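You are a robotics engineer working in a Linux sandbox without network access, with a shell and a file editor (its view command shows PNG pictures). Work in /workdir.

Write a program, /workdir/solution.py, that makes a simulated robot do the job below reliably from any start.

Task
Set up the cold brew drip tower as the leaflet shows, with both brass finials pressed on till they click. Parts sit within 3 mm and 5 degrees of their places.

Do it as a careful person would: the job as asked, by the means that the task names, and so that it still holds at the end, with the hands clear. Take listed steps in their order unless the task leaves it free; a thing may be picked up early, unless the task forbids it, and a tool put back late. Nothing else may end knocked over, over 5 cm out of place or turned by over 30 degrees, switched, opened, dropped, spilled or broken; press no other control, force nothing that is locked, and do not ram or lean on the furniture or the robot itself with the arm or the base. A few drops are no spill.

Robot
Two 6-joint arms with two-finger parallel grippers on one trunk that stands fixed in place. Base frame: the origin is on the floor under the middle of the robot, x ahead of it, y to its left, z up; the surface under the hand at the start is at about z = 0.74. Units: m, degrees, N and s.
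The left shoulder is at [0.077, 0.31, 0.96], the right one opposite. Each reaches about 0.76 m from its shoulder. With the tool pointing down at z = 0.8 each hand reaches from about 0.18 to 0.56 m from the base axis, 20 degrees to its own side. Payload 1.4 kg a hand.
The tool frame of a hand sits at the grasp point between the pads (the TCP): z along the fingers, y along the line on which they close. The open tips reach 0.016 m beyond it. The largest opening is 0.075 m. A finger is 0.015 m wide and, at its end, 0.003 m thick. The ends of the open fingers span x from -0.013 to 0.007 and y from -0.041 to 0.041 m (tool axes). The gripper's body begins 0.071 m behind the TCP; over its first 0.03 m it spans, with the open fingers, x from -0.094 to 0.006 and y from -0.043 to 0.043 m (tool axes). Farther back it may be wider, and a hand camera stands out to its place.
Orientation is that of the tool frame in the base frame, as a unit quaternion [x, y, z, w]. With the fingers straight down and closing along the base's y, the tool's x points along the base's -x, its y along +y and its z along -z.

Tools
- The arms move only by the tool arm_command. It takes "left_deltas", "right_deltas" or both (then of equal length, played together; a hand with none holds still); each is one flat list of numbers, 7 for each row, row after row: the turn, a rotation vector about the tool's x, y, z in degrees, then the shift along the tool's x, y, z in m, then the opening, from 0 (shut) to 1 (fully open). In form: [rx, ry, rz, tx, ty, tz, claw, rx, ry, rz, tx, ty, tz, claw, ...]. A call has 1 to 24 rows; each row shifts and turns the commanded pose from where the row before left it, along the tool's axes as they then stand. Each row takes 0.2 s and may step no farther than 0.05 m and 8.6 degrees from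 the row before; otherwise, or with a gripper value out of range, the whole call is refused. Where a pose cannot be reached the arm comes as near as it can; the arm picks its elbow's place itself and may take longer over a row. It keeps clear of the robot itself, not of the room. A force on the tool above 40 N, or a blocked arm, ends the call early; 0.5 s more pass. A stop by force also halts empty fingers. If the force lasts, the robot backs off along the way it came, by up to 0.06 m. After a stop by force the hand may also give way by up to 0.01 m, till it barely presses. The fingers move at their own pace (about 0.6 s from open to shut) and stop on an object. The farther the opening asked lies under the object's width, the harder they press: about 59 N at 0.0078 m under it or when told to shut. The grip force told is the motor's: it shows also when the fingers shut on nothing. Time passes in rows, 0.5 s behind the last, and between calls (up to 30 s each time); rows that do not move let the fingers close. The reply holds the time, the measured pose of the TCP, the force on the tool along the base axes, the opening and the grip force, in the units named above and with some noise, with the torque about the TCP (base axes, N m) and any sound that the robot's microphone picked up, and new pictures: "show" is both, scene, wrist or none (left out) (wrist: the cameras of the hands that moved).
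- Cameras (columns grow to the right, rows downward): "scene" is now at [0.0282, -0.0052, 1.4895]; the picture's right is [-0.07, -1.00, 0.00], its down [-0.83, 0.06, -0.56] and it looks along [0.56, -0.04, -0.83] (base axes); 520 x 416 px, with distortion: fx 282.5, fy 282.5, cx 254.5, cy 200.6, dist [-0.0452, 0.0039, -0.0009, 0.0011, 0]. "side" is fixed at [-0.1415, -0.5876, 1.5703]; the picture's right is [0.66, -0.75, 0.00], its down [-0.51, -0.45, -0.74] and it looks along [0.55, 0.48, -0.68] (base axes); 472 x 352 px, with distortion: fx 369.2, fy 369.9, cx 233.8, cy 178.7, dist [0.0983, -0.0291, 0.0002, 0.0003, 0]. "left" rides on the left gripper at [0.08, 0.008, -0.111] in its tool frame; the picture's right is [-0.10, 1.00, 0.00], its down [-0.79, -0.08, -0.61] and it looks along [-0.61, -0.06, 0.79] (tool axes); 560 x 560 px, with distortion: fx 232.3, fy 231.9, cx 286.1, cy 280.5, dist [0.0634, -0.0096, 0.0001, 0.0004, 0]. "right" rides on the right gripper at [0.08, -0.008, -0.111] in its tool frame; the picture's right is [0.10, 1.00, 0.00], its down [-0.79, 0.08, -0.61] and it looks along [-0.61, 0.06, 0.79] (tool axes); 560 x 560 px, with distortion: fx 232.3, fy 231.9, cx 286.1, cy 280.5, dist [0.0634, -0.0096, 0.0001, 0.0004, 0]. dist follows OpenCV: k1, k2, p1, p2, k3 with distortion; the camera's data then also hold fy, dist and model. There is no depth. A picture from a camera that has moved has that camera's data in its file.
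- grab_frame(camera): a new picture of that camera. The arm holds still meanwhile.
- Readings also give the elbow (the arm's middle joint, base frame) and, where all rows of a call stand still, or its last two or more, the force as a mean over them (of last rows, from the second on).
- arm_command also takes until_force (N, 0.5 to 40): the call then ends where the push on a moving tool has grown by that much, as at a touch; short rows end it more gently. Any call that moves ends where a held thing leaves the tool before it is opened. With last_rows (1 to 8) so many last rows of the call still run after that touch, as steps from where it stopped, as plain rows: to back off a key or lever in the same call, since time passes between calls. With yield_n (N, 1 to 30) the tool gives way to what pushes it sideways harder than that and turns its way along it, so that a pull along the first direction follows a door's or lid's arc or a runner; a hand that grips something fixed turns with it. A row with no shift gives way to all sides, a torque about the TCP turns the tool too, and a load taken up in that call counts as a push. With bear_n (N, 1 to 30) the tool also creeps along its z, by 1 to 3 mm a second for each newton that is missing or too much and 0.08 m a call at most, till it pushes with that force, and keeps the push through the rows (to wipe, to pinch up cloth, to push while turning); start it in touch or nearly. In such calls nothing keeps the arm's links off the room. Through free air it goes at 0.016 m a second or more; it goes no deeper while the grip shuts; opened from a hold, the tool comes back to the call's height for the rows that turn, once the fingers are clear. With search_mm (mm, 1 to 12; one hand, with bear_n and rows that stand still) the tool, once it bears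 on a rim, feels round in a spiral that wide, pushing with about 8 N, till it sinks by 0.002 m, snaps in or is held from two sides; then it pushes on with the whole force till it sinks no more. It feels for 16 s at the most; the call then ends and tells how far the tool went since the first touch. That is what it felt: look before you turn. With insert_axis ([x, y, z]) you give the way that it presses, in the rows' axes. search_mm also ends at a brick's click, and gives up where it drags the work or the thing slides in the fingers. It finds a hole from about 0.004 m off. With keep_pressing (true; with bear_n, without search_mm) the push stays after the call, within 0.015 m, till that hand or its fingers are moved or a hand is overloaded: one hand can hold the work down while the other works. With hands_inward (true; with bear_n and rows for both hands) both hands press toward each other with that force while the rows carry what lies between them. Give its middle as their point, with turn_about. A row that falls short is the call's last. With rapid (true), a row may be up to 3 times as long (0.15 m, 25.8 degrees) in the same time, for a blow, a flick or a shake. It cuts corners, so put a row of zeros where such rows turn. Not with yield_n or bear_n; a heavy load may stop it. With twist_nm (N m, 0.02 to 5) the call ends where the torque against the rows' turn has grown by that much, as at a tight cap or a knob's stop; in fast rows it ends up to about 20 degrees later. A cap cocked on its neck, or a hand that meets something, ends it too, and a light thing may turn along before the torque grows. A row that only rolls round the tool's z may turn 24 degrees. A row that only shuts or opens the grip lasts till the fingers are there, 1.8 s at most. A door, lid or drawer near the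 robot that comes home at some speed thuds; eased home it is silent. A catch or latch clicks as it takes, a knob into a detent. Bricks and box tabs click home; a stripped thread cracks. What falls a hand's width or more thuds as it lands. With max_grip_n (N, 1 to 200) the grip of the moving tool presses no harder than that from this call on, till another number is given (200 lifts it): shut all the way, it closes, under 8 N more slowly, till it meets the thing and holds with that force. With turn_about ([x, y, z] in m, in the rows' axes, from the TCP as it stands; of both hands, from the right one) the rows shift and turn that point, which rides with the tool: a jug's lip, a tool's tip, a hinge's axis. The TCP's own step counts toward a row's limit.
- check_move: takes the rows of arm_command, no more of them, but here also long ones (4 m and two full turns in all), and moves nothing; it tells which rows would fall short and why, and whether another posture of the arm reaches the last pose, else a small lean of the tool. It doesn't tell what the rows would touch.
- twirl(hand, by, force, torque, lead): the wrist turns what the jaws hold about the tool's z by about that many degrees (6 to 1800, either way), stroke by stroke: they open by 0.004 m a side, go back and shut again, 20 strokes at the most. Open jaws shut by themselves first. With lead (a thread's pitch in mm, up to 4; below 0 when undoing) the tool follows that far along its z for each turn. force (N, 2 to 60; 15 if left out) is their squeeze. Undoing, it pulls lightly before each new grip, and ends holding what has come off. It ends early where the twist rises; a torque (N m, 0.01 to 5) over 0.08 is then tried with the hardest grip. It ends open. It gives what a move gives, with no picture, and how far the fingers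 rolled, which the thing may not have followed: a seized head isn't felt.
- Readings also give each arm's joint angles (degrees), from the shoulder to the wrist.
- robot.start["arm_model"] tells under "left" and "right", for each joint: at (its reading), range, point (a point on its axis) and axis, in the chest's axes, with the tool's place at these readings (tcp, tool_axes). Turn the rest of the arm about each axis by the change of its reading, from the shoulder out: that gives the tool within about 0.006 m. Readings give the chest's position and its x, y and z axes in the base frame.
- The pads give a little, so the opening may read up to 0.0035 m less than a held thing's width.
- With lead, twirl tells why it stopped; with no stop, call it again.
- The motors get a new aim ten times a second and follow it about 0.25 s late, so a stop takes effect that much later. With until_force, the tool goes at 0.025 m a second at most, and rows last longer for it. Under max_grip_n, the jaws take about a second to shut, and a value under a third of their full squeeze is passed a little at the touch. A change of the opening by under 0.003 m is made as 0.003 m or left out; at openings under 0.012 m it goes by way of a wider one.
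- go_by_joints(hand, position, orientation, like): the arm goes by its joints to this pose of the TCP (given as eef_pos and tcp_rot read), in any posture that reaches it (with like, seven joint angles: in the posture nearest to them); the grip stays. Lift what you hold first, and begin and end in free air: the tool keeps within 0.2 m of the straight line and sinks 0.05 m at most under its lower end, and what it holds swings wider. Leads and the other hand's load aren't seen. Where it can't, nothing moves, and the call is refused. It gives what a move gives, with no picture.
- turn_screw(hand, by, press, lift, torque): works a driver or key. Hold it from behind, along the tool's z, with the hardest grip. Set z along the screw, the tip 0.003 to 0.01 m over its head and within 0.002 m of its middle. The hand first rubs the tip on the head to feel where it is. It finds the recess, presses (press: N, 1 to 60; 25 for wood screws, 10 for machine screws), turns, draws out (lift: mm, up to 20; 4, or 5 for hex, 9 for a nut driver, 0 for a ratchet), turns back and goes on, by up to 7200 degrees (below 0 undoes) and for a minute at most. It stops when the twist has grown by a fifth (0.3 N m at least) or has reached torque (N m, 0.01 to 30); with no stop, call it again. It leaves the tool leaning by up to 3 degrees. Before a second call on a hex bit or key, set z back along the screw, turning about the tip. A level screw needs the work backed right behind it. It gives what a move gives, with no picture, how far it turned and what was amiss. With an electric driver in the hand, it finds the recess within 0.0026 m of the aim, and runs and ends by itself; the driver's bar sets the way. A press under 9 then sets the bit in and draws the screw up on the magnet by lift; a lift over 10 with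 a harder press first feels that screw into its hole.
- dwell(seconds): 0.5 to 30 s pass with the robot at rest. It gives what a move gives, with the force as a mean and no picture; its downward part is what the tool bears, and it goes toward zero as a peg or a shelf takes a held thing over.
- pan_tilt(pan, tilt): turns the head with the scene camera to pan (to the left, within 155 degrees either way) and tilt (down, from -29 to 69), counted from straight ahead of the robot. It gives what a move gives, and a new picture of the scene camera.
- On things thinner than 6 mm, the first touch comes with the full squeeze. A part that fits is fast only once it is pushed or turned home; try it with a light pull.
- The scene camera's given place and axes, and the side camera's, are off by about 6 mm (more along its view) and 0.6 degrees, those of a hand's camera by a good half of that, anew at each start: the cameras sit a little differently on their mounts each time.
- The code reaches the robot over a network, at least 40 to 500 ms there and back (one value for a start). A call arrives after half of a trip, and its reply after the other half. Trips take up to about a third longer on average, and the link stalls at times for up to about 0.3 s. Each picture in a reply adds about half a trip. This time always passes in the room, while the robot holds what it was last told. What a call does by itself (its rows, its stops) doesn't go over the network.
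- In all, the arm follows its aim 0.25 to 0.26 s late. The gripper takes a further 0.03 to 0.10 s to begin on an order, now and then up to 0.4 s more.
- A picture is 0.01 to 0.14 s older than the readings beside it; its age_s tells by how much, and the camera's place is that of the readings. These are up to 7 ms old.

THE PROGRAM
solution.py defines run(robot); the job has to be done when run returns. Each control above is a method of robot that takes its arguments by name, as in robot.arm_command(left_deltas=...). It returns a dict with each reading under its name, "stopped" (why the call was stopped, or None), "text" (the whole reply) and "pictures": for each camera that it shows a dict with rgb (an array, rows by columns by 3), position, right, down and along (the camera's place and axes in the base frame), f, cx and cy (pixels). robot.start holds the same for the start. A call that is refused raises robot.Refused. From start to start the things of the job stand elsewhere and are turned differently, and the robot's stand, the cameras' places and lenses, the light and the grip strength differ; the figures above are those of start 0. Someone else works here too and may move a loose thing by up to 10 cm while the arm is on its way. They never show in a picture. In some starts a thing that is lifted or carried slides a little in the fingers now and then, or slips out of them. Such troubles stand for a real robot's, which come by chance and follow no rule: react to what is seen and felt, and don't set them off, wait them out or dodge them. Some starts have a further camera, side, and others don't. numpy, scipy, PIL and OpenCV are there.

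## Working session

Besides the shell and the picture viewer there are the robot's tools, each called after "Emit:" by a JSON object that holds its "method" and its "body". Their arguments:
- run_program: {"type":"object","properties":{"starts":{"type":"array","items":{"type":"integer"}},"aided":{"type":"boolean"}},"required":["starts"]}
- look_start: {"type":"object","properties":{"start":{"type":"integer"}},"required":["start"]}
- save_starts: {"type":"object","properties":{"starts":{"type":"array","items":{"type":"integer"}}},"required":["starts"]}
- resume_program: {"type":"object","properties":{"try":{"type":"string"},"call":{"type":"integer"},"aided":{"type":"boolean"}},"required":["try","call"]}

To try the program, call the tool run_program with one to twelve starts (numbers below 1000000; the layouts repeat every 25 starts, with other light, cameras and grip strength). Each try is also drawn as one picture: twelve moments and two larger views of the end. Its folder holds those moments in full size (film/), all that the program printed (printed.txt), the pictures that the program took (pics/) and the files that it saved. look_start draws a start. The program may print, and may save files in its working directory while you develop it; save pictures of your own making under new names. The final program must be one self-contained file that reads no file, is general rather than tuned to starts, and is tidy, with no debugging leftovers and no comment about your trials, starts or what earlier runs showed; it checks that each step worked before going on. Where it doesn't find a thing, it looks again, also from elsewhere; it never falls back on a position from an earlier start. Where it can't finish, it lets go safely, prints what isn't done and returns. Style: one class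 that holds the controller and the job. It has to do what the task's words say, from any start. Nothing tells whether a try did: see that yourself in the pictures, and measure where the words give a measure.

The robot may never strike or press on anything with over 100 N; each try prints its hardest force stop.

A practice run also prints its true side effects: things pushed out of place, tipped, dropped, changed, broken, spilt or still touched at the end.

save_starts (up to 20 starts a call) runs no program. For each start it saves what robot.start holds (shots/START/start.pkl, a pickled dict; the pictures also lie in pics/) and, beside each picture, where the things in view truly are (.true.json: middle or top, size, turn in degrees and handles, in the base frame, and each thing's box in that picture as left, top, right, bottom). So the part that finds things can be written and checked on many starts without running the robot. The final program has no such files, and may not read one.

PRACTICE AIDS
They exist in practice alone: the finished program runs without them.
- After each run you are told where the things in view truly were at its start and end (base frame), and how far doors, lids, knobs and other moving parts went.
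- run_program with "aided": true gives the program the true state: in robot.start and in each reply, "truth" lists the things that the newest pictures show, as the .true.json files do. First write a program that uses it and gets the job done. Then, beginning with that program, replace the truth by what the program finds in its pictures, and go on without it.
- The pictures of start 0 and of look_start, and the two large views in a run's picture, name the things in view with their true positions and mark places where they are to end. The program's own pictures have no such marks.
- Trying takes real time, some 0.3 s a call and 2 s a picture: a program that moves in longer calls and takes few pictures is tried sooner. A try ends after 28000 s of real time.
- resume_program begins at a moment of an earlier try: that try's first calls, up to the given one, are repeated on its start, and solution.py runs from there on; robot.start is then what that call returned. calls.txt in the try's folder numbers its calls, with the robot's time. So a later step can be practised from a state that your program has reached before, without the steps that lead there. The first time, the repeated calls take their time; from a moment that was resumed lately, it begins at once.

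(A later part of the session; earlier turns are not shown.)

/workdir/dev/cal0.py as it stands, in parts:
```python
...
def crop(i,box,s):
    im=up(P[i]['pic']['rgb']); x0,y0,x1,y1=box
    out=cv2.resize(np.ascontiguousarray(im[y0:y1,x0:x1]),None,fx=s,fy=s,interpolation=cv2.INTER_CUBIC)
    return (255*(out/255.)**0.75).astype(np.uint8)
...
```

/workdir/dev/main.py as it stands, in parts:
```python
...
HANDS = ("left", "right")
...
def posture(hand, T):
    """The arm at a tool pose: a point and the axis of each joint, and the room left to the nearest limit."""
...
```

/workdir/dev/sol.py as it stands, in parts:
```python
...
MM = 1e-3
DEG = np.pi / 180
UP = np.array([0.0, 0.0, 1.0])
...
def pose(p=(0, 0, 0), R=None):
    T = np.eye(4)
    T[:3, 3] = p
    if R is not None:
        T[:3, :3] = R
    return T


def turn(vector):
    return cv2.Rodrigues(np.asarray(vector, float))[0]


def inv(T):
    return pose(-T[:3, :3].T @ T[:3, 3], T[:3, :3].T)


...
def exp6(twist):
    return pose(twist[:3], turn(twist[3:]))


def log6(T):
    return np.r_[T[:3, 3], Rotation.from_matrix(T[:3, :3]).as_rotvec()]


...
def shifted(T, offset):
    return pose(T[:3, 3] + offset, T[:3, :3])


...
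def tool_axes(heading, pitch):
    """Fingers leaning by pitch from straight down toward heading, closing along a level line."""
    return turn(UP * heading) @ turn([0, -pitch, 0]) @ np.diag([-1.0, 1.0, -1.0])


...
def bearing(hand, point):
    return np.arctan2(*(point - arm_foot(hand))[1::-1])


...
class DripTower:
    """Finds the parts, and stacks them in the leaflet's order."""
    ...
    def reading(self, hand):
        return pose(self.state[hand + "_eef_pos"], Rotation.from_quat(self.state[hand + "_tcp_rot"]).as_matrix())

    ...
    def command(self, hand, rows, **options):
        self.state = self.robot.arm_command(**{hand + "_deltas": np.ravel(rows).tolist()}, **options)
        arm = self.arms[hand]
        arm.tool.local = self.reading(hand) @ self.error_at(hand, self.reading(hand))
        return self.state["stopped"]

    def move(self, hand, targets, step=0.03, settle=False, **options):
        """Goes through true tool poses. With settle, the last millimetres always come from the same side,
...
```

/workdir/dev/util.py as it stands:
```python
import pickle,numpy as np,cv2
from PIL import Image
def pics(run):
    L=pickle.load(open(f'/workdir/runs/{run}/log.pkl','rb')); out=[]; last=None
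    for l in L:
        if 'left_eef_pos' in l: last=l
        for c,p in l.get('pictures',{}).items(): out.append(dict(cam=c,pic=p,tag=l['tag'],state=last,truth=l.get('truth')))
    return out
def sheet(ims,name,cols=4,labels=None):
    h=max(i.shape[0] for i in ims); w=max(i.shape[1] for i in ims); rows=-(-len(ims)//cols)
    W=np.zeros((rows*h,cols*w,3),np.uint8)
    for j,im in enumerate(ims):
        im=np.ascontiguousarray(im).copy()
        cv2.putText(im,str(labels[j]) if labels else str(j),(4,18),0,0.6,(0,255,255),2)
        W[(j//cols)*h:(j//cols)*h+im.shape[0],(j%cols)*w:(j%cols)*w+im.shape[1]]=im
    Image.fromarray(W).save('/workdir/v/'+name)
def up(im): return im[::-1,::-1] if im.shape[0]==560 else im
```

```bash
cd /workdir; cut -c1-260 runs/008_start22/printed.txt | awk '/PLAN.*plate 4/{p=1} p'
```

```text
PLAN #177 t313.3 plate 4 left pitch 30 h 6 end 1 az 1->-2 cost 4.6 cpu 0.4
 #179 look l mean 0.75 dhand -0.2 -0.1 -0.7 plate 4 m 0.84/424 cpu 0.6
 #181 look l mean 0.76 dhand -0.1 0.7 -0.1 plate 4 m 0.84/414 cpu 0.1
  #184 t325.5 left {} F [0.0, -0.1, 0.3] open 66.5 grip 59.4 stop None []
 #186 look l mean 0.77 dhand 0.0 -0.0 -0.0 plate 4 m 0.88/383 slid -1.0 -0.0 0.6 -0.1 -0.2 -0.4 cpu 0.1
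 #189 look l mean 0.82 dhand -0.6 -1.3 -0.8 plate 4 m 0.88/383 slid 0.1 -0.0 -0.1 -0.2 0.1 -0.1 at -2.1 -0.7 277.9 tilt 0.2 -0.6 yaw 0.2 | true mid -3 -0 foot 277 tilt 1 cpu 0.7
 #191 look l mean 0.82 dhand 0.2 0.7 0.5 plate 4 m 0.88/384 slid 0.1 0.1 -0.1 -0.0 0.0 -0.0 at 1.3 -1.5 265.4 tilt 0.0 0.2 yaw -0.4 | true mid 1 -1 foot 265 tilt 0 cpu 0.2
  #192 t341.9 left {'until_force': 15} F [4.5, -3.3, 4.5] open 66.5 grip 58.4 stop None []
 #193 look l mean 0.82 dhand -1.6 -0.1 0.1 plate 4 m 0.89/358 slid 0.1 0.0 -0.1 0.0 0.0 -0.0 at 1.4 -1.2 237.3 tilt -1.0 0.3 yaw 0.1 | true mid 2 -1 foot 237 tilt 1 cpu 0.2
  #194 t343.7 left {} F [3.1, -1.7, 1.2] open 74.9 grip 0.0 stop None []
 #196 look l mean 0.81 dhand 0.8 -0.7 0.8 plate 4 m 0.86/406 at 0.6 -0.9 236.9 tilt -0.1 -0.1 yaw -0.1 | true mid 0 0 foot 237 tilt 0 cpu 0.2
PLAN #196 t345.2 finial 11 right pitch 45 h 13 end 0 az 10->41 cost 6.9 cpu 1.2
 #199 look r mean 0.76 dhand -0.3 0.9 0.2 finial 11 m 0.74/38 cpu 0.7
 #201 look r mean 0.75 dhand 0.3 -0.3 0.1 finial 11 m 0.80/44 cpu 0.7
  #205 t363.6 right {} F [1.2, -0.1, 0.2] open 20.9 grip 58.8 stop None []
 #207 look r mean 0.75 dhand -0.6 0.1 -0.3 finial 11 m 0.81/20 slid -1.0 0.1 1.7 -0.0 0.8 -0.0 cpu 0.2
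 #210 look r mean 0.81 dhand 0.1 0.1 -1.0 finial 11 m 0.87/20 slid 0.1 -0.1 -0.2 0.0 -0.1 -0.0 at -1.7 74.8 280.0 tilt -0.4 0.4 | true mid -3 75 foot 280 tilt 1 cpu 0.6
 #212 look r mean 0.82 dhand 0.3 -0.2 -0.4 finial 11 m 0.86/20 slid 0.2 -0.1 -0.3 0.0 -0.3 0.0 at 1.0 73.4 260.9 tilt -0.3 0.1 | true mid -0 73 foot 261 tilt 0 cpu 0.1
 #214 look r mean 0.85 dhand -0.1 0.1 0.7 finial 11 m 0.90/20 slid 0.0 -0.0 -0.2 -0.0 -0.1 0.0 at 1.4 76.7 267.2 tilt -0.2 -0.3 | true mid 1 76 foot 267 tilt 0 cpu 0.1
 #216 look r mean 0.83 dhand 0.2 0.1 -0.4 finial 11 m 0.84/21 slid 0.1 -0.0 -0.1 -0.0 -0.1 0.0 at 0.0 73.8 261.3 tilt 0.2 0.0 | true mid -0 74 foot 261 tilt 0 cpu 0.1
 #218 look r mean 0.84 dhand -0.1 -0.0 0.1 finial 11 m 0.90/21 slid -0.0 -0.0 -0.1 -0.0 -0.1 0.0 at 1.0 74.8 265.5 tilt -0.4 -0.2 | true mid 1 75 foot 265 tilt 0 cpu 0.1
  #219 t386.3 right {'until_force': 15} F [4.0, 3.2, 3.8] open 20.9 grip 58.9 stop None []
 #220 look r mean 0.82 dhand -2.8 -1.9 0.4 finial 11 m 0.70/21 slid 0.2 -0.0 -0.0 0.0 -0.1 0.0 at 1.7 76.6 249.1 tilt -1.3 -0.9 | true mid 4 78 foot 249 tilt 1 cpu 0.1
  #221 t389.4 right {'bear_n': 15} F [0.8, 0.0, 10.7] open 20.9 grip 59.3 stop None []
 #222 look r mean 0.35 dhand -3.6 -2.2 3.5 finial 11 m 0.81/15 slid -0.6 0.1 -0.1 -0.0 0.0 0.0 at 11.1 84.2 248.7 tilt -6.3 -5.2 | true mid 17 89 foot 248 tilt 1 cpu 0.1
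  #223 t392.6 right {'bear_n': 30} F [0.7, -0.4, 17.9] open 20.9 grip 58.7 stop None []
 #224 look r mean 0.24 dhand -0.2 -0.3 0.0 finial 11 m 0.00/0 slid -0.0 -0.0 0.0 0.0 0.0 0.0 cpu 0.1
  #225 t394.7 right {} F [4.6, 0.3, 11.8] open 44.1 grip 1.2 stop None []
 #227 look r mean 0.12 dhand 0.5 1.4 -1.6 finial 11 m 0.01/10 at 23.2 88.5 210.5 tilt -10.4 -7.2 | true mid 2 58 foot 221 tilt 44 cpu 0.1
PLAN #227 t396.4 finial 12 right pitch 35 h 13 end 0 az -5->27 cost 6.0 cpu 0.6
  #228 t403.4 right {} F [0.9, 1.1, 3.3] open 43.7 grip 0.2 stop None ['heard: thud, thud']
 #230 look r mean 0.68 dhand 0.5 1.4 0.3 finial 12 m 0.75/31 cpu 0.6
 #232 look r mean 0.77 dhand 0.3 0.0 -0.4 finial 12 m 0.74/44 cpu 0.1
  #234 t412.1 right {} F [1.4, -1.3, 1.6] open 20.9 grip 59.5 stop None []
 #236 look r mean 0.77 dhand -0.5 1.1 -0.0 finial 12 m 0.79/20 slid -0.2 -0.1 0.6 -0.0 -0.1 0.0 cpu 0.1
 #239 look r mean 0.32 dhand -0.1 2.9 0.4 finial 12 m 0.85/22 slid -0.0 0.1 -0.0 -0.1 -0.1 0.1 at -1.4 -75.2 280.1 tilt -0.2 0.5 | true mid 1 -76 foot 279 tilt 0 cpu 0.2
 #241 look r mean 0.34 dhand -0.6 0.2 -0.4 finial 12 m 0.87/22 slid 0.0 -0.0 0.0 -0.1 -0.1 0.1 at -0.1 -76.0 263.7 tilt -0.4 -0.1 | true mid 3 -77 foot 263 tilt 0 cpu 0.2
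 #243 look r mean 0.34 dhand -0.4 -0.3 0.7 finial 12 m 0.87/22 slid -0.0 -0.0 0.0 -0.1 -0.1 0.1 at 1.3 -74.8 264.9 tilt -0.1 -0.1 | true mid 4 -76 foot 264 tilt 0 cpu 0.2
  #244 t429.6 right {'until_force': 15} F [3.7, 2.0, 0.4] open 20.9 grip 59.1 stop None []
 #245 look r mean 0.37 dhand -0.6 0.9 0.2 finial 12 m 0.84/7 slid -0.0 -0.1 0.1 -0.0 -0.0 0.0 at 1.3 -74.6 245.4 tilt 0.2 0.0 | true mid 4 -76 foot 244 tilt 1 cpu 0.2
  #246 t432.8 right {'bear_n': 15} F [0.0, 0.4, 1.1] open 20.9 grip 59.3 stop None []
 #247 look r mean 0.39 dhand 0.3 -0.1 0.6 finial 12 m 0.95/12 slid 0.1 -0.1 0.1 0.0 -0.1 -0.0 at -0.8 -75.5 187.4 tilt -0.0 -0.0 | true mid 1 -77 foot 186 tilt 0 cpu 0.2
  #248 t436.0 right {'bear_n': 30} F [-1.3, -0.9, 13.5] open 20.9 grip 59.2 stop None []
 #249 look r mean 0.51 dhand 1.6 -1.6 -0.1 finial 12 m 0.86/1 slid -0.0 0.1 0.0 -0.0 -0.0 0.0 at 18.5 -67.0 146.3 tilt -6.1 -3.0 | true mid 19 -68 foot 147 tilt 6 cpu 0.2
  #250 t437.8 right {} F [0.4, -2.1, 8.9] open 43.7 grip 0.0 stop None ['heard: thud']
 #252 look r mean 0.49 dhand -0.0 -1.2 -0.9 finial 12 m 0.06/7 at 18.4 -68.4 142.9 tilt -5.9 -3.0 | true mid 157 -78 foot -5 tilt 90 cpu 0.2
PLAN #252 t439.5 water chamber 9 right pitch 50 h 100 end 0 az 10->34 cost 0.0 cpu 0.9
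 #254 look r mean 0.59 dhand 1.4 0.7 0.1 water chamber 9 m 0.68/154 cpu 0.1
 #256 look r mean 0.75 dhand 0.1 -0.3 0.5 water chamber 9 m 0.72/176 cpu 0.1
  #260 t452.5 right {} F [-1.9, -0.5, -0.7] open 57.4 grip 58.9 stop None []
 #262 look r mean 0.76 dhand -0.7 0.3 -1.2 water chamber 9 m 0.71/132 slid -3.0 0.3 0.2 -0.4 -2.9 0.4 cpu 0.1
 #265 look r mean 0.35 dhand 1.3 0.4 -1.2 water chamber 9 m 0.70/132 slid 1.0 0.5 -1.2 -0.3 -0.0 0.3 at -2.3 0.0 267.9 tilt 0.2 -0.1 | true mid -5 -4 foot 265 tilt 3 cpu 0.1
 #267 look r mean 0.30 dhand -2.1 -1.7 3.5 water chamber 9 m 0.67/132 slid -0.1 0.1 -0.2 -0.0 -0.4 0.1 at -0.3 -1.2 253.4 tilt -0.1 0.0 | true mid -1 -3 foot 246 tilt 4 cpu 0.1
 #269 look r mean 0.32 dhand -0.4 -1.3 1.8 water chamber 9 m 0.69/131 slid -0.1 0.0 -0.1 0.0 -0.2 0.0 at 0.5 -0.2 255.0 tilt -0.4 -0.0 | true mid -1 -0 foot 246 tilt 3 cpu 0.1
 #271 look r mean 0.32 dhand -1.1 -1.4 2.0 water chamber 9 m 0.71/131 slid -0.6 0.3 0.5 0.0 -0.5 -0.0 at 1.1 0.9 253.7 tilt -0.4 -0.2 | true mid -0 1 foot 243 tilt 4 cpu 0.1
 #273 look r mean 0.32 dhand 0.2 -0.9 0.6 water chamber 9 m 0.71/131 slid -0.2 0.1 0.2 0.0 -0.0 -0.0 at 2.0 2.6 253.3 tilt -0.1 -0.3 | true mid 1 3 foot 242 tilt 4 cpu 0.1
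  #274 t476.6 right {'until_force': 15} F [2.1, 0.7, 0.6] open 57.4 grip 58.8 stop None []
 #275 look r mean 0.24 dhand -0.9 0.3 1.4 water chamber 9 m 0.65/131 slid -0.4 0.1 0.5 -0.0 -0.1 0.0 at -0.8 2.5 207.9 tilt 0.7 0.4 | true mid -1 2 foot 196 tilt 5 cpu 0.2
  #276 t478.4 right {} F [3.7, 2.3, 2.5] open 74.9 grip 0.1 stop None ['heard: thud, thud']
 #278 look r mean 0.20 dhand 1.6 -2.4 2.1 water chamber 9 m 0.07/152 at 1.7 4.6 209.4 tilt -0.1 -1.4 | true mid 161 114 foot -12 tilt 82 cpu 0.1
PLAN #278 t480.1 lid 10 right pitch 45 h 26 end 0 az -11->35 cost 0.7 cpu 0.9
 #281 look r mean 0.77 dhand 1.1 -0.2 0.2 lid 10 m 0.76/85 cpu 0.1
 #283 look r mean 0.84 dhand -1.5 1.3 0.2 lid 10 m 0.67/93 cpu 0.1
  #285 t494.6 right {} F [-2.9, 0.8, 2.1] open 16.3 grip 58.8 stop None []
 #287 look r mean 0.85 dhand -0.5 1.2 -0.2 lid 10 m 0.68/73 slid 0.3 0.1 -0.5 -0.3 -0.1 0.3 cpu 0.1
 #290 look r mean 0.25 dhand 0.6 0.8 -3.2 lid 10 m 0.60/73 slid -0.1 -0.1 0.3 -0.1 0.0 0.1 at -0.3 1.9 339.8 tilt 0.0 0.2 | true mid -1 3 foot 341 tilt 1 cpu 0.1
 #292 look r mean 0.24 dhand 0.5 0.5 -1.7 lid 10 m 0.59/73 slid 0.0 0.0 -0.1 -0.0 -0.0 0.0 at 2.3 2.3 326.4 tilt 0.1 -0.0 | true mid 1 3 foot 329 tilt 1 cpu 0.1
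 #294 look r mean 0.24 dhand -0.3 0.5 -1.7 lid 10 m 0.60/73 slid -0.0 0.0 0.1 -0.0 0.0 0.0 at 3.0 2.9 328.3 tilt -0.4 -0.2 | true mid -0 3 foot 333 tilt 1 cpu 0.1
 #296 look r mean 0.24 dhand 1.0 0.2 -1.6 lid 10 m 0.60/73 slid -0.0 0.0 0.1 0.0 0.0 -0.0 at 2.6 2.7 326.3 tilt 0.1 -0.1 | true mid -1 2 foot 332 tilt 1 cpu 0.1
 #298 look r mean 0.24 dhand -0.3 -0.2 -1.1 lid 10 m 0.60/73 slid 0.0 -0.1 -0.1 -0.0 -0.0 0.0 at 1.3 1.8 329.3 tilt 0.0 -0.3 | true mid -2 1 foot 336 tilt 1 cpu 0.2
  #299 t518.0 right {'until_force': 15} F [3.9, 2.6, 2.4] open 16.3 grip 58.9 stop None []
 #300 look r mean 0.27 dhand 2.5 1.0 -2.0 lid 10 m 0.62/38 slid 0.4 0.1 0.0 0.0 -1.1 -0.0 at 3.2 3.4 311.2 tilt -0.3 -0.6 | true mid -2 2 foot 320 tilt 1 cpu 0.1
  #301 t519.8 right {} F [-1.2, -1.2, -1.5] open 40.3 grip 0.0 stop None ['heard: thud']
 #303 look r mean 0.23 dhand -0.7 0.3 0.0 lid 10 m 0.06/56 at 3.4 3.9 312.2 tilt -0.7 -1.5 | true mid 17 -2 foot 165 tilt 49 cpu 0.1
cpu 53 calls 304
....................................................................................................................................................................................................................................................................
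```

```bash
cd /workdir; cat > dev/lg.py <<'E'
import sys,pickle; sys.path.insert(0,'/workdir/dev')
import numpy as np, cv2
from util import sheet, up
from sol import *
np.set_printoptions(precision=1,suppress=True,linewidth=200)
import glob
def load(run):
    d=glob.glob(f'/workdir/runs/{run}*')[0]
    return pickle.load(open(d+'/log.pkl','rb'))
def calls(L): return {l['n']:l for l in L if l['type']=='call'}
def looks(L): return {l['n']:l for l in L if l['type']=='look'}
def pic(C,n): return list(C[n]['rep']['pictures'].values())[0]
def show(run,ns,name='a.png',cols=3,crop=None,zoom=1):
    C=calls(load(run)); ims=[up(pic(C,n)['rgb']) for n in ns]
    if crop: ims=[i[crop[1]:crop[3],crop[0]:crop[2]] for i in ims]
    if zoom!=1: ims=[cv2.resize(np.ascontiguousarray(i),None,fx=zoom,fy=zoom,interpolation=cv2.INTER_CUBIC) for i in ims]
    sheet(ims,name,cols,ns)
def rd(rep,h): return pose(rep[h+'_eef_pos'],Rotation.from_quat(rep[h+'_tcp_rot']).as_matrix())
def trace(run,a,b):
    C=calls(load(run)); prev={}
    for n in sorted(C):
        c=C[n]; r=c['rep']
        if c['name']!='arm_command': continue
        h='left' if 'left_deltas' in c['kw'] else 'right'; T=rd(r,h)
        if a<=n<=b and h in prev:
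            P=prev[h]; G=P.copy()
            for row in np.reshape(c['kw'][h+'_deltas'],(-1,7)): G=G@exp6(np.r_[row[3:6],row[:3]*DEG])
            print(n,h[0],{k:v for k,v in c['kw'].items() if 'delt' not in k and k!='insert_axis'},'cmd',(G[:3,3]-P[:3,3])/MM,'got',(T[:3,3]-P[:3,3])/MM,'rot',log6(inv(G)@T)[3:]/DEG,'F',r[h+'_force'],'j',r[h+'_joint angles'])
        prev[h]=T
E
python3 - <<'E'
import sys; sys.path.insert(0,'/workdir/dev')
from lg import *
trace('008',208,226); trace('008',240,250)
show('008',[218,220,222,224,227,245],crop=(80,100,480,500))
print(calls(load('008'))[221]['rep']['text'])
E
```

```text
208 r {} cmd [ 92.9 258.6 253.6] got [ 91.7 258.3 254.7] rot [ 0.2 -0.3  0. ] F [-6.4, -4.2, -5.2] j [37.7, 23.1, 0.0, 72.8, 40.9, 91.6, 3.5]
209 r {} cmd [ 9.8 40.   1.7] got [ 9.2 40.2  2.5] rot [-0.2  0.3 -0.3] F [-0.7, -1.4, -1.2] j [40.2, 32.2, 0.0, 58.7, 46.1, 90.4, 2.2]
211 r {} cmd [  2.9  -0.1 -16. ] got [  2.7  -1.1 -18.7] rot [ 0.2  0.1 -0.1] F [-0.3, -0.8, -2.6] j [39.9, 31.6, 0.0, 63.8, 41.6, 90.0, 2.2]
213 r {} cmd [0.2 1.5 3.1] got [0.7 3.1 5.5] rot [-0.1 -0.2 -0. ] F [-8.2, -6.6, -4.8] j [39.9, 32.6, 0.0, 61.1, 43.3, 89.7, 2.4]
215 r {} cmd [-0.1 -1.6 -3.1] got [-1.4 -2.6 -5.3] rot [-0.2  0.2 -0.1] F [3.6, 2.1, 0.2] j [39.8, 32.3, 0.0, 62.4, 42.9, 89.5, 2.3]
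217 r {} cmd [1.1 1.1 2.6] got [1.  1.1 3.8] rot [ 0.1 -0.3 -0. ] F [2.9, 0.7, 0.2] j [40.0, 32.2, 0.0, 62.0, 42.9, 90.1, 2.5]
219 r {'until_force': 15} cmd [  0.4   0.2 -20.3] got [  3.4   3.3 -16.8] rot [ 0.2 -0.9  0.1] F [4.0, 3.2, 3.8] j [40.0, 32.3, 0.0, 65.8, 38.4, 90.2, 2.5]
221 r {'bear_n': 15} cmd [0. 0. 0.] got [12.9 10.4 -5.8] rot [ 0.1 -6.4  0.1] F [0.8, 0.0, 10.7] j [40.1, 30.7, 0.0, 73.3, 26.1, 90.7, 2.6]
223 r {'bear_n': 30} cmd [0. 0. 0.] got [ 18.3  14.8 -14.2] rot [  0.1 -11.    0. ] F [0.7, -0.4, 17.9] j [40.3, 29.6, 0.0, 85.9, 3.6, 91.5, 2.6]
225 r {} cmd [0. 0. 0.] got [ -8.6 -11.6 -23.9] rot [ 0.9  5.6 -1.5] F [4.6, 0.3, 11.8] j [40.3, 30.3, 0.0, 86.2, 8.2, 92.1, 1.3]
226 r {} cmd [-23.2 -18.8  33.6] got [-40.5 -27.9   5.5] rot [-1.   8.6  0.5] F [-0.8, -1.2, -1.6] j [40.4, 24.5, 0.0, 87.9, 21.1, 91.0, 2.1]
240 r {} cmd [  2.3  -0.2 -16.1] got [  2.   -1.  -16.1] rot [-0.1 -0.2 -0.3] F [3.1, 0.9, 0.2] j [25.8, 21.1, 0.0, 73.8, 52.5, 89.9, 1.5]
242 r {} cmd [1.4 0.7 0.4] got [1.7 1.5 0.7] rot [ 0.1 -0.1 -0. ] F [-2.7, -1.7, -2.7] j [25.8, 22.1, 0.0, 72.2, 53.6, 90.0, 1.8]
244 r {'until_force': 15} cmd [  0.2  -0.2 -19.8] got [  0.   -0.4 -19.5] rot [-0.   0.3  0.2] F [3.7, 2.0, 0.4] j [25.8, 21.7, 0.0, 77.1, 49.3, 90.0, 1.8]
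246 r {'bear_n': 15} cmd [0. 0. 0.] got [ -3.1   0.6 -58.2] rot [-0.1 -0.4 -0.1] F [0.0, 0.4, 1.1] j [26.0, 21.3, 0.0, 90.9, 35.6, 90.1, 2.0]
248 r {'bear_n': 30} cmd [0. 0. 0.] got [ 17.3   8.3 -42.1] rot [ 0.3 -5.9  0.1] F [-1.3, -0.9, 13.5] j [26.2, 23.4, 0.0, 100.4, 18.2, 90.8, 2.2]
250 r {} cmd [0. 0. 0.] got [-0.1 -1.2 -3.3] rot [0.2 0.2 0.3] F [0.4, -2.1, 8.9] j [26.1, 23.7, 0.0, 100.6, 17.9, 90.9, 2.4]
clock: 389.4
left_eef_pos: [0.2709, 0.4202, 1.0212]
left_tcp_rot: [-0.154, 0.977, 0.003, 0.146]
left_force: [0.1, 1.4, -0.1]
left_mean force: [0.29, 0.11, 0.09]
left_wrist_torque: [-0.01, 0.0, 0.01]
left_opening: 0.0749
left_grip_force: 0.0
left_joint angles: [-31.6, -10.7, 0.0, 104.2, 70.9, 83.9, -12.8]
left_elbow: [0.035, 0.2851, 1.2191]
right_eef_pos: [0.4899, 0.0625, 0.9973]
right_tcp_rot: [-0.289, 0.859, 0.149, 0.394]
right_force: [0.8, 0.0, 10.7]
right_mean force: [2.87, 1.82, 10.3]
right_wrist_torque: [-0.09, 0.09, 0.02]
right_opening: 0.0209
right_grip_force: 59.3
right_joint angles: [40.1, 30.7, 0.0, 73.3, 26.1, 90.7, 2.6]
right_elbow: [0.178, -0.1998, 1.1869]
right joints allow a turn about the tool's z of: [110.0, -120.0]
chest position: [-0.0001, -0.0, 0.9601]
chest axes: [[1.0, 0.0, 0.0002], [0.0, 1.0, 0.0001], [-0.0002, -0.0001, 1.0]]
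head pan, tilt: [0.0, 54.9]
```

View /workdir/v/a.png

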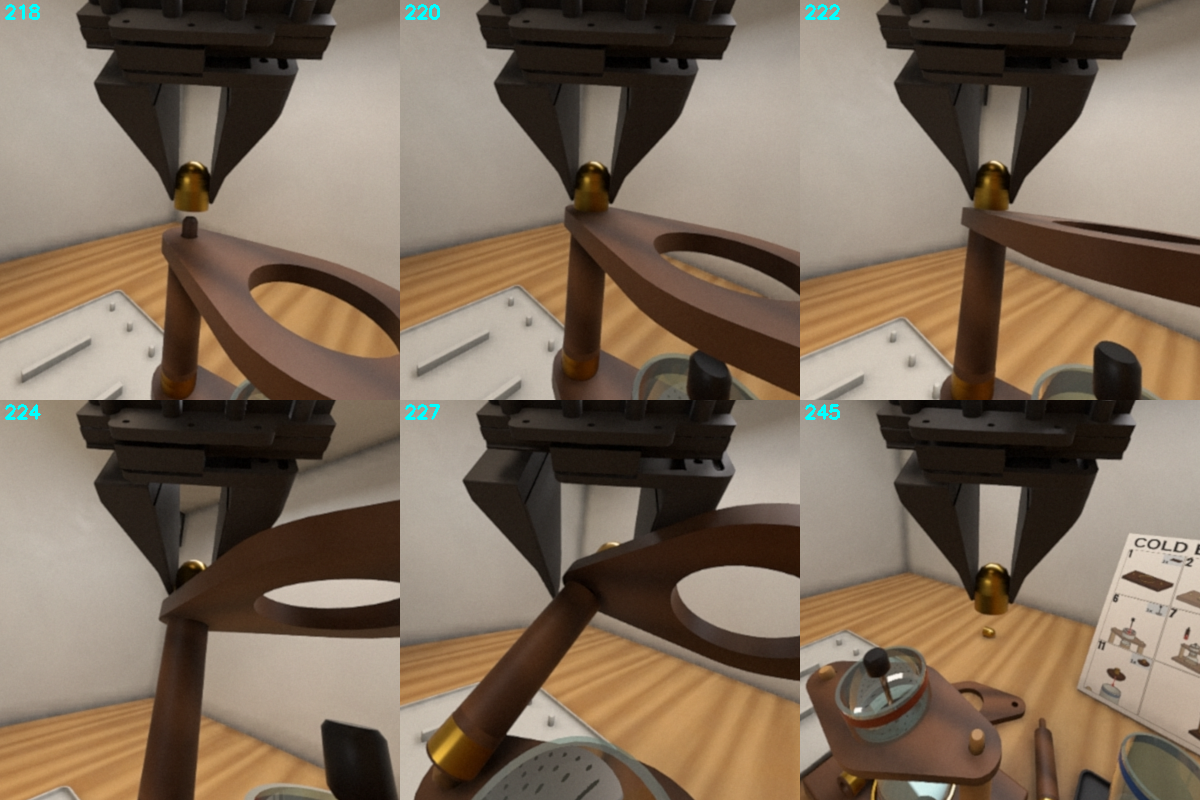

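```bash
cd /workdir; python3 - <<'E'
import sys; sys.path.insert(0,'/workdir/dev')
from lg import *
np.set_printoptions(precision=2,suppress=True,linewidth=200)
L=load('008'); C=calls(L); st=L[0]['rep']
cmd={h:rd(st,h) for h in HANDS}
for n in sorted(C):
    c=C[n]; r=c['rep']
    if c['name']!='arm_command' or n>221: continue
    h='left' if 'left_deltas' in c['kw'] else 'right'; T=rd(r,h); G=cmd[h]
    for row in np.reshape(c['kw'][h+'_deltas'],(-1,7)): G=G@exp6(np.r_[row[3:6],row[:3]*DEG])
    cmd[h]=G
    if h=='left': continue
    a=posture(h,T); J=np.r_[np.cross(a.axes,T[:3,3]-a.points).T,a.axes.T]
    d=np.r_[G[:3,3]-T[:3,3],T[:3,:3]@log6(inv(T)@G)[3:]]
    dq=np.linalg.solve(J,d); tau=-J.T@np.r_[r[h+'_force'],r[h+'_wrist_torque']]
    print(n,'d',d[:3]/MM,'dq',dq/DEG,'tau',tau,r['stopped'] or '')
E
```

```text
3 d [-0.4 -0.5 -0.4] dq [-0.08 -0.04  0.17 -0.02 -0.04  0.03] tau [-0.19 -0.35 -1.12 -0.81  0.06  0.05] 
4 d [ 0.56 -0.44  0.17] dq [ 0.01  0.02 -0.05 -0.12  0.03 -0.09] tau [ 0.12 -0.14 -0.04  0.13 -0.09 -0.02] 
9 d [-0.4  -0.79 -0.06] dq [ 0.   -0.13  0.2  -0.03  0.2   0.03] tau [-0.06 -0.08  0.26  0.32  0.01  0.04] 
11 d [-0.13 -0.16  0.47] dq [-0.01  0.18 -0.27  0.28  0.   -0.21] tau [ 0.04 -0.19 -0.12  0.12 -0.02 -0.  ] 
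12 d [ 0.43 -0.2   0.03] dq [-0.02  0.02  0.02 -0.16  0.03  0.11] tau [ 0.08 -0.05 -0.39 -0.27  0.01  0.04] 
14 d [-0.06  0.13 -0.49] dq [ 0.16 -0.01  0.22 -0.34  0.53  0.41] tau [-0.02 -0.34 -1.11 -0.68  0.01  0.03] 
16 d [ 0.31 -0.89 -0.24] dq [-0.12  0.02  0.14 -0.34  0.08  0.45] tau [ 0.5   0.03 -0.31 -0.23 -0.16  0.12] 
17 d [-0.34 -0.45 -0.7 ] dq [-0.12 -0.02  0.28 -0.38 -0.17  0.08] tau [-0.31 -0.32 -1.01 -0.61  0.11 -0.01] 
18 d [-0.64 -0.95 -0.7 ] dq [-0.14 -0.02  0.22 -0.21  0.    0.25] tau [-0.06  0.96  0.89  0.33 -0.02 -0.  ] 
19 d [ 2.41 -1.13  3.86] dq [-0.14 -0.39  0.04 -0.49 -0.04  0.14] tau [ 0.39 -1.53 -1.62 -0.71 -0.15  0.07] 
21 d [1.96 0.83 1.94] dq [-0.08 -0.47  0.7  -1.29 -0.2  -0.33] tau [-0.17  0.2   0.44  0.28  0.07 -0.02] 
22 d [2.08 1.15 3.42] dq [ 0.01 -0.51  0.5  -1.13  0.13  0.15] tau [-0.08 -0.27  0.37  0.34  0.08  0.03] 
24 d [2.39 0.99 2.77] dq [-0.15 -0.21  0.03 -0.6  -0.18  0.28] tau [ 0.03 -1.63 -2.55 -1.41  0.04  0.06] 
26 d [2.77 0.86 3.44] dq [-0.14 -0.24 -0.1  -0.45 -0.1   0.1 ] tau [ 0.07 -0.51 -0.37 -0.14 -0.03  0.05] 
28 d [1.78 0.47 1.84] dq [-0.07 -0.07 -0.16 -0.17 -0.02 -0.07] tau [ 0.23  0.51  0.25 -0.   -0.09  0.01] 
30 d [1.88 0.17 2.24] dq [-0.18 -0.24  0.13 -0.5  -0.23 -0.03] tau [ 0.14 -0.48 -1.12 -0.73 -0.05  0.06] 
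31 d [-0.01 -1.27  1.96] dq [-0.18 -0.24 -0.18  0.54 -0.16  0.  ] tau [ 0.2   0.11  1.49  1.09 -0.04  0.01] 
33 d [-0.17 -1.79  0.36] dq [-0.45  0.35 -0.39  0.25 -0.25 -0.68] tau [-0.21 -0.3  -0.94 -0.57  0.15 -0.1 ] 
93 d [ 0.57 -1.2   1.56] dq [-0.17 -0.24 -0.12  0.28  0.1   0.12] tau [ 0.21 -0.19 -0.89 -0.52 -0.07  0.04] 
95 d [ 0.25 -1.    1.59] dq [-0.13 -0.32  0.06  0.13  0.06  0.08] tau [ 0.12  0.02 -0.42 -0.25 -0.05  0.05] 
97 d [ 1.2  -0.84  1.36] dq [-0.15 -0.17  0.01 -0.14  0.09  0.27] tau [ 0.25  0.77  0.22 -0.   -0.07 -0.02] 
98 d [ 0.3  -1.04  1.06] dq [-0.23 -0.2   0.    0.14 -0.17  0.05] tau [ 0.28  0.17  0.15  0.09 -0.11 -0.  ] 
99 d [2.65 0.05 3.38] dq [-0.12 -0.26 -0.45  0.32 -0.1   0.  ] tau [-0.28 -0.65 -0.31 -0.04  0.13 -0.04] 
101 d [ 2.44 -0.39  2.97] dq [-0.27 -0.17 -0.15 -0.3  -0.17  0.19] tau [ 0.43  0.31  0.26  0.11 -0.12  0.06] 
102 d [ 2.34 -0.29  3.17] dq [-0.29 -0.2  -0.13 -0.32 -0.29  0.2 ] tau [ 0.3  -0.31 -0.46 -0.28 -0.11  0.04] 
104 d [2.44 0.44 3.54] dq [-0.17 -0.13 -0.32 -0.2  -0.13  0.17] tau [ 0.12 -0.38 -0.23 -0.07 -0.04  0.04] 
106 d [ 2.06 -0.4   2.66] dq [-0.11 -0.18 -0.1  -0.25  0.24  0.17] tau [ 0.13  0.15  0.57  0.44 -0.03  0.01] 
108 d [ 1.41 -1.14  0.47] dq [-0.27 -0.01 -0.03 -0.1  -0.25 -0.06] tau [ 0.32  1.24  0.66  0.02 -0.12  0.08] 
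110 d [ 1.31 -1.24  1.07] dq [-0.27 -0.06 -0.11  0.06 -0.2   0.07] tau [-0.14  0.45  0.11 -0.07  0.03  0.01] 
111 d [ 0.95 -1.13  2.9 ] dq [-0.22 -0.15 -0.42  0.48 -0.1   0.08] tau [ 0.33 -0.65 -0.45 -0.09 -0.11  0.06] 
113 d [ 1.85 -1.2   1.63] dq [-0.35  0.02 -0.37  0.13 -0.32  0.08] tau [ 0.23  0.12  0.37  0.21 -0.1   0.05] 
115 d [ 2.2  -0.84  1.54] dq [-0.22  0.03 -0.37  0.07 -0.15  0.22] tau [ 0.17  0.06  0.27  0.15 -0.06  0.04] 
117 d [ 2.58 -1.61  1.47] dq [-0.28  0.11 -0.49  0.15 -0.04  0.18] tau [ 0.4  -0.27 -0.85 -0.5  -0.18  0.06] 
118 d [ 1.78 -1.71  1.17] dq [-0.37  0.02 -0.26  0.   -0.27 -0.07] tau [ 0.56 -0.14 -0.65 -0.36 -0.21  0.06] 
119 d [ 2.6  -1.48  3.18] dq [-0.33 -0.11 -0.67  0.55 -0.27 -0.15] tau [-0.13 -1.09 -0.92 -0.28  0.09  0.01] 
121 d [ 2.85 -1.22  1.16] dq [-0.36 -0.12  0.15 -0.6  -0.27 -0.29] tau [-0.11  0.02  0.15  0.13  0.02 -0.03] 
122 d [ 2.39 -1.15  2.15] dq [-0.26 -0.24  0.12 -0.51  0.01 -0.02] tau [ 0.3  -0.94 -1.45 -1.01 -0.08  0.05] 
124 d [ 2.74 -0.76  3.33] dq [-0.23  0.13 -0.78  0.25  0.05 -0.07] tau [ 0.19 -0.31  0.41  0.56 -0.06  0.04] 
126 d [ 2.72 -1.74  1.66] dq [-0.31  0.06 -0.38  0.11  0.01 -0.29] tau [ 0.22  0.76  0.87  0.4  -0.05  0.06] 
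128 d [ 2.62 -1.74  2.86] dq [-0.32  0.11 -0.78  0.6  -0.02 -0.25] tau [-0.29  0.39  1.01  0.71  0.11 -0.01] 
129 d [ 2.65 -2.46  3.76] dq [-0.43  0.29 -1.33  1.21 -0.1  -0.26] tau [ 0.12 -0.68  0.66  0.98 -0.01 -0.01] 
131 d [ 1.67 -1.73  2.29] dq [-0.17  0.85 -1.27  0.71 -0.05 -0.15] tau [ 0.08 -0.44 -1.67 -1.07 -0.05 -0.07] 
198 d [ 2.81 -1.91  2.24] dq [-0.43 -0.3  -0.64  0.87  0.02 -0.13] tau [ 0.13  0.25  0.78  0.36 -0.07  0.09] 
200 d [ 2.32 -2.43  1.93] dq [-0.55 -0.44 -0.42  0.79 -0.1  -0.05] tau [ 0.56  0.48  0.12  0.13 -0.31  0.11] 
202 d [ 4.01 -2.14  2.68] dq [-0.58 -0.38 -0.44  0.33 -0.13  0.02] tau [-0.2   0.34 -0.24 -0.05  0.1   0.  ] 
203 d [ 2.79 -1.54  2.14] dq [-0.42 -0.43 -0.45  0.72 -0.17 -0.19] tau [-0.23  0.91  0.89  0.48  0.17 -0.06] 
204 d [ 2.97 -1.92  2.48] dq [-0.44 -0.51 -0.42  0.68 -0.14 -0.51] tau [-0.1  -1.34 -1.19 -0.66  0.03  0.02] 
205 d [ 3.77 -1.72  2.28] dq [-0.48 -0.26 -0.42  0.21 -0.26 -0.51] tau [ 0.09  0.34  0.61  0.31 -0.04  0.  ] 
206 d [ 3.79 -1.59  3.81] dq [-0.44 -0.63 -0.45  0.54 -0.21 -0.48] tau [-0.13 -1.02 -0.8  -0.42  0.09 -0.04] 
208 d [ 2.28 -0.9   3.27] dq [-0.24  0.28 -1.07  0.63 -0.13 -0.5 ] tau [-0.3  -1.94 -3.25 -2.21  0.09  0.02] 
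209 d [ 2.75 -1.05  2.44] dq [-0.22  0.1  -0.51  0.01  0.13 -0.19] tau [ 0.34 -0.49 -0.64 -0.43 -0.12  0.04] 
211 d [3.05 0.01 5.18] dq [-0.22  0.28 -1.33  0.52 -0.05 -0.1 ] tau [ 0.23 -1.29 -1.1  -0.48 -0.09  0.04] 
213 d [ 2.55 -1.65  2.82] dq [-0.31 -0.02 -0.43  0.08 -0.04 -0.13] tau [-0.16 -1.78 -3.44 -2.72  0.07  0.02] 
215 d [ 3.82 -0.65  5.04] dq [-0.26  0.33 -1.39  0.52  0.18  0.  ] tau [ 0.39 -0.16  0.73  0.84 -0.13  0.03] 
217 d [ 3.94 -0.64  3.89] dq [-0.31  0.67 -1.83  0.93  0.04 -0.03] tau [ 0.68 -0.08  0.49  0.55 -0.23  0.11] 
219 d [ 1.   -3.66  0.36] dq [-0.44  0.28 -0.89  1.29 -0.3  -0.2 ] tau [ 0.05  1.75  2.35  1.52  0.01 -0.01] 
221 d [-11.9  -14.06   6.16] dq [-0.51  1.22 -7.6  13.41 -0.74 -0.23] tau [ 0.27  5.65  4.35  1.65 -0.08  0.03] 
```

```bash
cd /workdir; cat > dev/e4.py <<'E'

import pickle
np.set_printoptions(precision=2,suppress=True,linewidth=200)
def run(robot):
    J=DripTower(robot); h='right'; J.arms[h].claw=0.0
    J.error_at=lambda hand,reading: np.eye(4)
    out=[]
    for pitch,p in ((45,[0.36,-0.07]),(15,[0.36,-0.07])):
        az=bearing(h,np.r_[p,0]); R=tool_axes(az,pitch*DEG)
        J.move(h,[pose([p[0],p[1],0.95],R)]); J.move(h,[pose([p[0],p[1],0.79],R)],settle=True)
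        J.move(h,[pose([p[0],p[1],0.72],R)],0.004,until_force=8); print(J.state['stopped'],J.state[h+'_force'])
        J.move(h,[shifted(J.reading(h),0.006*UP)],0.004)
        G=J.reading(h); G0=G.copy(); o=turn(UP*az)
        def go(d,n=1):
            nonlocal G
            row=np.r_[0,0,0,G[:3,:3].T@(o@np.array(d)*MM),0]
            J.command(h,[row]+[np.zeros(7)]*3); G=shifted(G,o@np.array(d)*MM); T=J.reading(h)
            a=posture(h,T); Jm=np.r_[np.cross(a.axes,T[:3,3]-a.points).T,a.axes.T]
            e=np.r_[G[:3,3]-T[:3,3],T[:3,:3]@log6(inv(T)@G)[3:]]; F=np.array(J.state[h+'_mean force'])
            out.append((pitch,G.copy(),T,F,J.state[h+'_wrist_torque'],J.state[h+'_joint angles']))
            print(pitch,'cmd',o.T@(G[:3,3]-G0[:3,3])/MM,'got',o.T@(T[:3,3]-G0[:3,3])/MM,'dq',np.linalg.solve(Jm,e)/DEG,'F',o.T@F,'tau',-Jm.T@np.r_[F,J.state[h+'_wrist_torque']],J.state['stopped'] or '')
            return F[2]
        n=0
        while n<22:
            n+=1
            if go([0,0,-3])>27 or J.state['stopped']: break
        for d in ([-4,0,0],[-4,0,0],[4,0,0],[4,0,0],[0,4,0],[0,4,0],[0,-4,0],[0,-4,0]): go(d)
        for _ in range(0,n,2): go([0,0,6])
        J.move(h,[pose([p[0],p[1],0.85],R)])
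    pickle.dump(out,open('out.pkl','wb')); print('.'*1500)
E
cat dev/sol.py dev/e4.py > solution.py
```

```text
(no output)
```

Emit:
{"method": "run_program", "body": {"starts": [22]}}

```text
start 22: the program crashed; ended at 17 s after 8 calls; force stops 1, the hardest at 49 N; side effects: none; picture: runs/009_start22/film.png
truly, at the start (base frame, m): drip tower base middle [0.473, -0.018, 0.758], turned -92.0 degrees; long pillar middle [0.565, 0.32, 0.812], turned -90.0 degrees; long pillar middle [0.565, 0.26, 0.812], turned -90.0 degrees; holder plate middle [0.355, 0.23, 0.761], turned -90.0 degrees; short pillar middle [0.565, 0.2, 0.8], turned -90.0 degrees; short pillar middle [0.565, 0.14, 0.8], turned -90.0 degrees; holder plate middle [0.47, 0.23, 0.761], turned -90.0 degrees; small carafe middle [0.543, -0.335, 0.786], turned -90.0 degrees; grounds chamber middle [0.449, -0.21, 0.774], turned -90.0 degrees; stem filter middle [0.449, -0.295, 0.783], turned -90.0 degrees; water chamber middle [0.544, -0.215, 0.803], turned -90.0 degrees; chamber lid middle [0.448, -0.378, 0.76], turned -90.0 degrees; brass finial middle [0.374, -0.249, 0.758], turned -90.0 degrees; brass finial middle [0.373, -0.329, 0.758], turned -90.0 degrees; tower glass tray middle [0.469, -0.29, 0.762], turned -90.0 degrees; tower frame tray middle [0.45, 0.23, 0.748], turned -90.0 degrees
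truly, at the end (base frame, m): drip tower base middle [0.473, -0.018, 0.758], turned -92.0 degrees; long pillar middle [0.565, 0.32, 0.812], turned -90.0 degrees; long pillar middle [0.565, 0.26, 0.812], turned -90.0 degrees; holder plate middle [0.355, 0.23, 0.761], turned -90.0 degrees; short pillar middle [0.565, 0.2, 0.8], turned -90.0 degrees; short pillar middle [0.565, 0.14, 0.8], turned -90.0 degrees; holder plate middle [0.47, 0.23, 0.761], turned -90.0 degrees; small carafe middle [0.543, -0.335, 0.786], turned -90.0 degrees; grounds chamber middle [0.449, -0.21, 0.774], turned -90.0 degrees; stem filter middle [0.449, -0.295, 0.783], turned -90.0 degrees; water chamber middle [0.544, -0.215, 0.803], turned -90.0 degrees; chamber lid middle [0.448, -0.378, 0.76], turned -90.0 degrees; brass finial middle [0.374, -0.249, 0.758], turned -90.0 degrees; brass finial middle [0.373, -0.329, 0.758], turned -90.0 degrees; tower glass tray middle [0.469, -0.29, 0.762], turned -90.0 degrees; tower frame tray middle [0.45, 0.23, 0.748], turned -90.0 degrees
stopped in row 13 (right hand): the force on the tool changed by as much as was asked; the commanded pose now lies on the row's line, as far along as the tool got [-5.1, -3.3, 6.0]
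45 cmd [ 0.  0. -3.] got [-0.28 -0.04 -1.9 ] dq [ 0.    0.33 -0.05 -0.33 -0.01 -0.03] F [-1.6  -0.07  2.27] tau [-0.    0.44 -0.23 -0.04  0.    0.03] 
45 cmd [ 0.  0. -6.] got [ 0.03 -0.78 -4.3 ] dq [ 0.14  0.46  0.01 -0.49  0.04 -0.03] F [-5.05 -0.09  7.45] tau [ 0.04  1.63 -0.52  0.05 -0.01 -0.01] 
45 cmd [ 0.  0. -9.] got [ 0.08 -0.06 -5.4 ] dq [-0.01  0.92 -0.11 -0.7  -0.04  0.01] F [-13.99  -0.14  21.34] tau [-0.01  4.68 -1.4   0.17  0.04  0.01] 
Traceback (most recent call last):
  File "solution.py", line 1086, in run
    if go([0,0,-3])>27 or J.state['stopped']: break
       ~~^^^^^^^^^^
  File "solution.py", line 1079, in go
    e=np.r_[G[:3,3]-T[:3,3],T[:3,:3]@log6(inv(T)@G)[3:]]; F=np.array(J.state[h+'_mean force'])
                                                                     ~~~~~~~^^^^^^^^^^^^^^^^^
KeyError: 'right_mean force'
```

```bash
cd /workdir; cut -c1-260 runs/009_start22/printed.txt
```

```text
stopped in row 13 (right hand): the force on the tool changed by as much as was asked; the commanded pose now lies on the row's line, as far along as the tool got [-5.1, -3.3, 6.0]
45 cmd [ 0.  0. -3.] got [-0.28 -0.04 -1.9 ] dq [ 0.    0.33 -0.05 -0.33 -0.01 -0.03] F [-1.6  -0.07  2.27] tau [-0.    0.44 -0.23 -0.04  0.    0.03] 
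45 cmd [ 0.  0. -6.] got [ 0.03 -0.78 -4.3 ] dq [ 0.14  0.46  0.01 -0.49  0.04 -0.03] F [-5.05 -0.09  7.45] tau [ 0.04  1.63 -0.52  0.05 -0.01 -0.01] 
45 cmd [ 0.  0. -9.] got [ 0.08 -0.06 -5.4 ] dq [-0.01  0.92 -0.11 -0.7  -0.04  0.01] F [-13.99  -0.14  21.34] tau [-0.01  4.68 -1.4   0.17  0.04  0.01] 
Traceback (most recent call last):
  File "solution.py", line 1086, in run
    if go([0,0,-3])>27 or J.state['stopped']: break
       ~~^^^^^^^^^^
  File "solution.py", line 1079, in go
    e=np.r_[G[:3,3]-T[:3,3],T[:3,:3]@log6(inv(T)@G)[3:]]; F=np.array(J.state[h+'_mean force'])
                                                                     ~~~~~~~^^^^^^^^^^^^^^^^^
KeyError: 'right_mean force'
```

```bash
cd /workdir; cat > dev/e4.py <<'E'

import pickle
np.set_printoptions(precision=2,suppress=True,linewidth=200)
def run(robot):
    J=DripTower(robot); h='right'; J.arms[h].claw=0.0
    J.error_at=lambda hand,reading: np.eye(4)
    out=[]
    for pitch,p in ((45,[0.36,-0.07]),(15,[0.36,-0.07]),(30,[0.58,-0.07])):
        az=bearing(h,np.r_[p,0]); R=tool_axes(az,pitch*DEG)
        J.move(h,[pose([p[0],p[1],0.95],R)]); J.move(h,[pose([p[0],p[1],0.79],R)],settle=True)
        J.move(h,[pose([p[0],p[1],0.72],R)],0.004,until_force=10); print(J.state['stopped'],J.state[h+'_force'])
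        G=J.reading(h); G0=G.copy(); o=turn(UP*az); a=posture(h,G0)
        Jm=np.r_[np.cross(a.axes,G0[:3,3]-a.points).T,a.axes.T]
        def go(F,K=np.array([270,270,270,20,20,20.])):
            nonlocal G
            dq=-(Jm[:3].T@(o@np.array(F)))/K; N=G0
            for j in range(5,-1,-1):
                Rj=turn(a.axes[j]*dq[j]); N=pose(a.points[j]-Rj@a.points[j],Rj)@N
            row=log6(inv(G)@N)
            J.command(h,[np.r_[row[3:]/DEG,row[:3],0]]+[np.zeros(7)]*4); G=N; T=J.reading(h)
            F1=np.array(J.state.get(h+'_mean force',J.state[h+'_force']))
            e=np.linalg.solve(Jm,np.r_[T[:3,3]-G0[:3,3],G0[:3,:3]@log6(inv(G0)@T)[3:]])
            out.append((pitch,G.copy(),T,F1,J.state[h+'_wrist_torque'],J.state[h+'_joint angles'],dq-e,Jm))
            print(pitch,F,'got',o.T@(T[:3,3]-G0[:3,3])/MM,'dq',(dq-e)/DEG,'F',o.T@F1,'tau',-Jm[:3].T@F1,J.state['stopped'] or '')
            return J.state['stopped']
        for F in [[0,0,z] for z in (0,3,6,9,12,15,18,18,18)]+[[-3,0,18],[-6,0,18],[0,0,18],[3,0,18],[0,0,18],[0,3,18],[0,6,18],[0,0,18],[0,-3,18],[0,0,18],[0,0,22],[0,0,26],[0,0,18],[0,0,12],[0,0,6],[0,0,0]]:
            if go(F): break
        J.move(h,[pose([p[0],p[1],0.95],R)])
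    pickle.dump(out,open('out.pkl','wb')); print('.'*1500)
E
cat dev/sol.py dev/e4.py > solution.py
```

```text
(no output)
```

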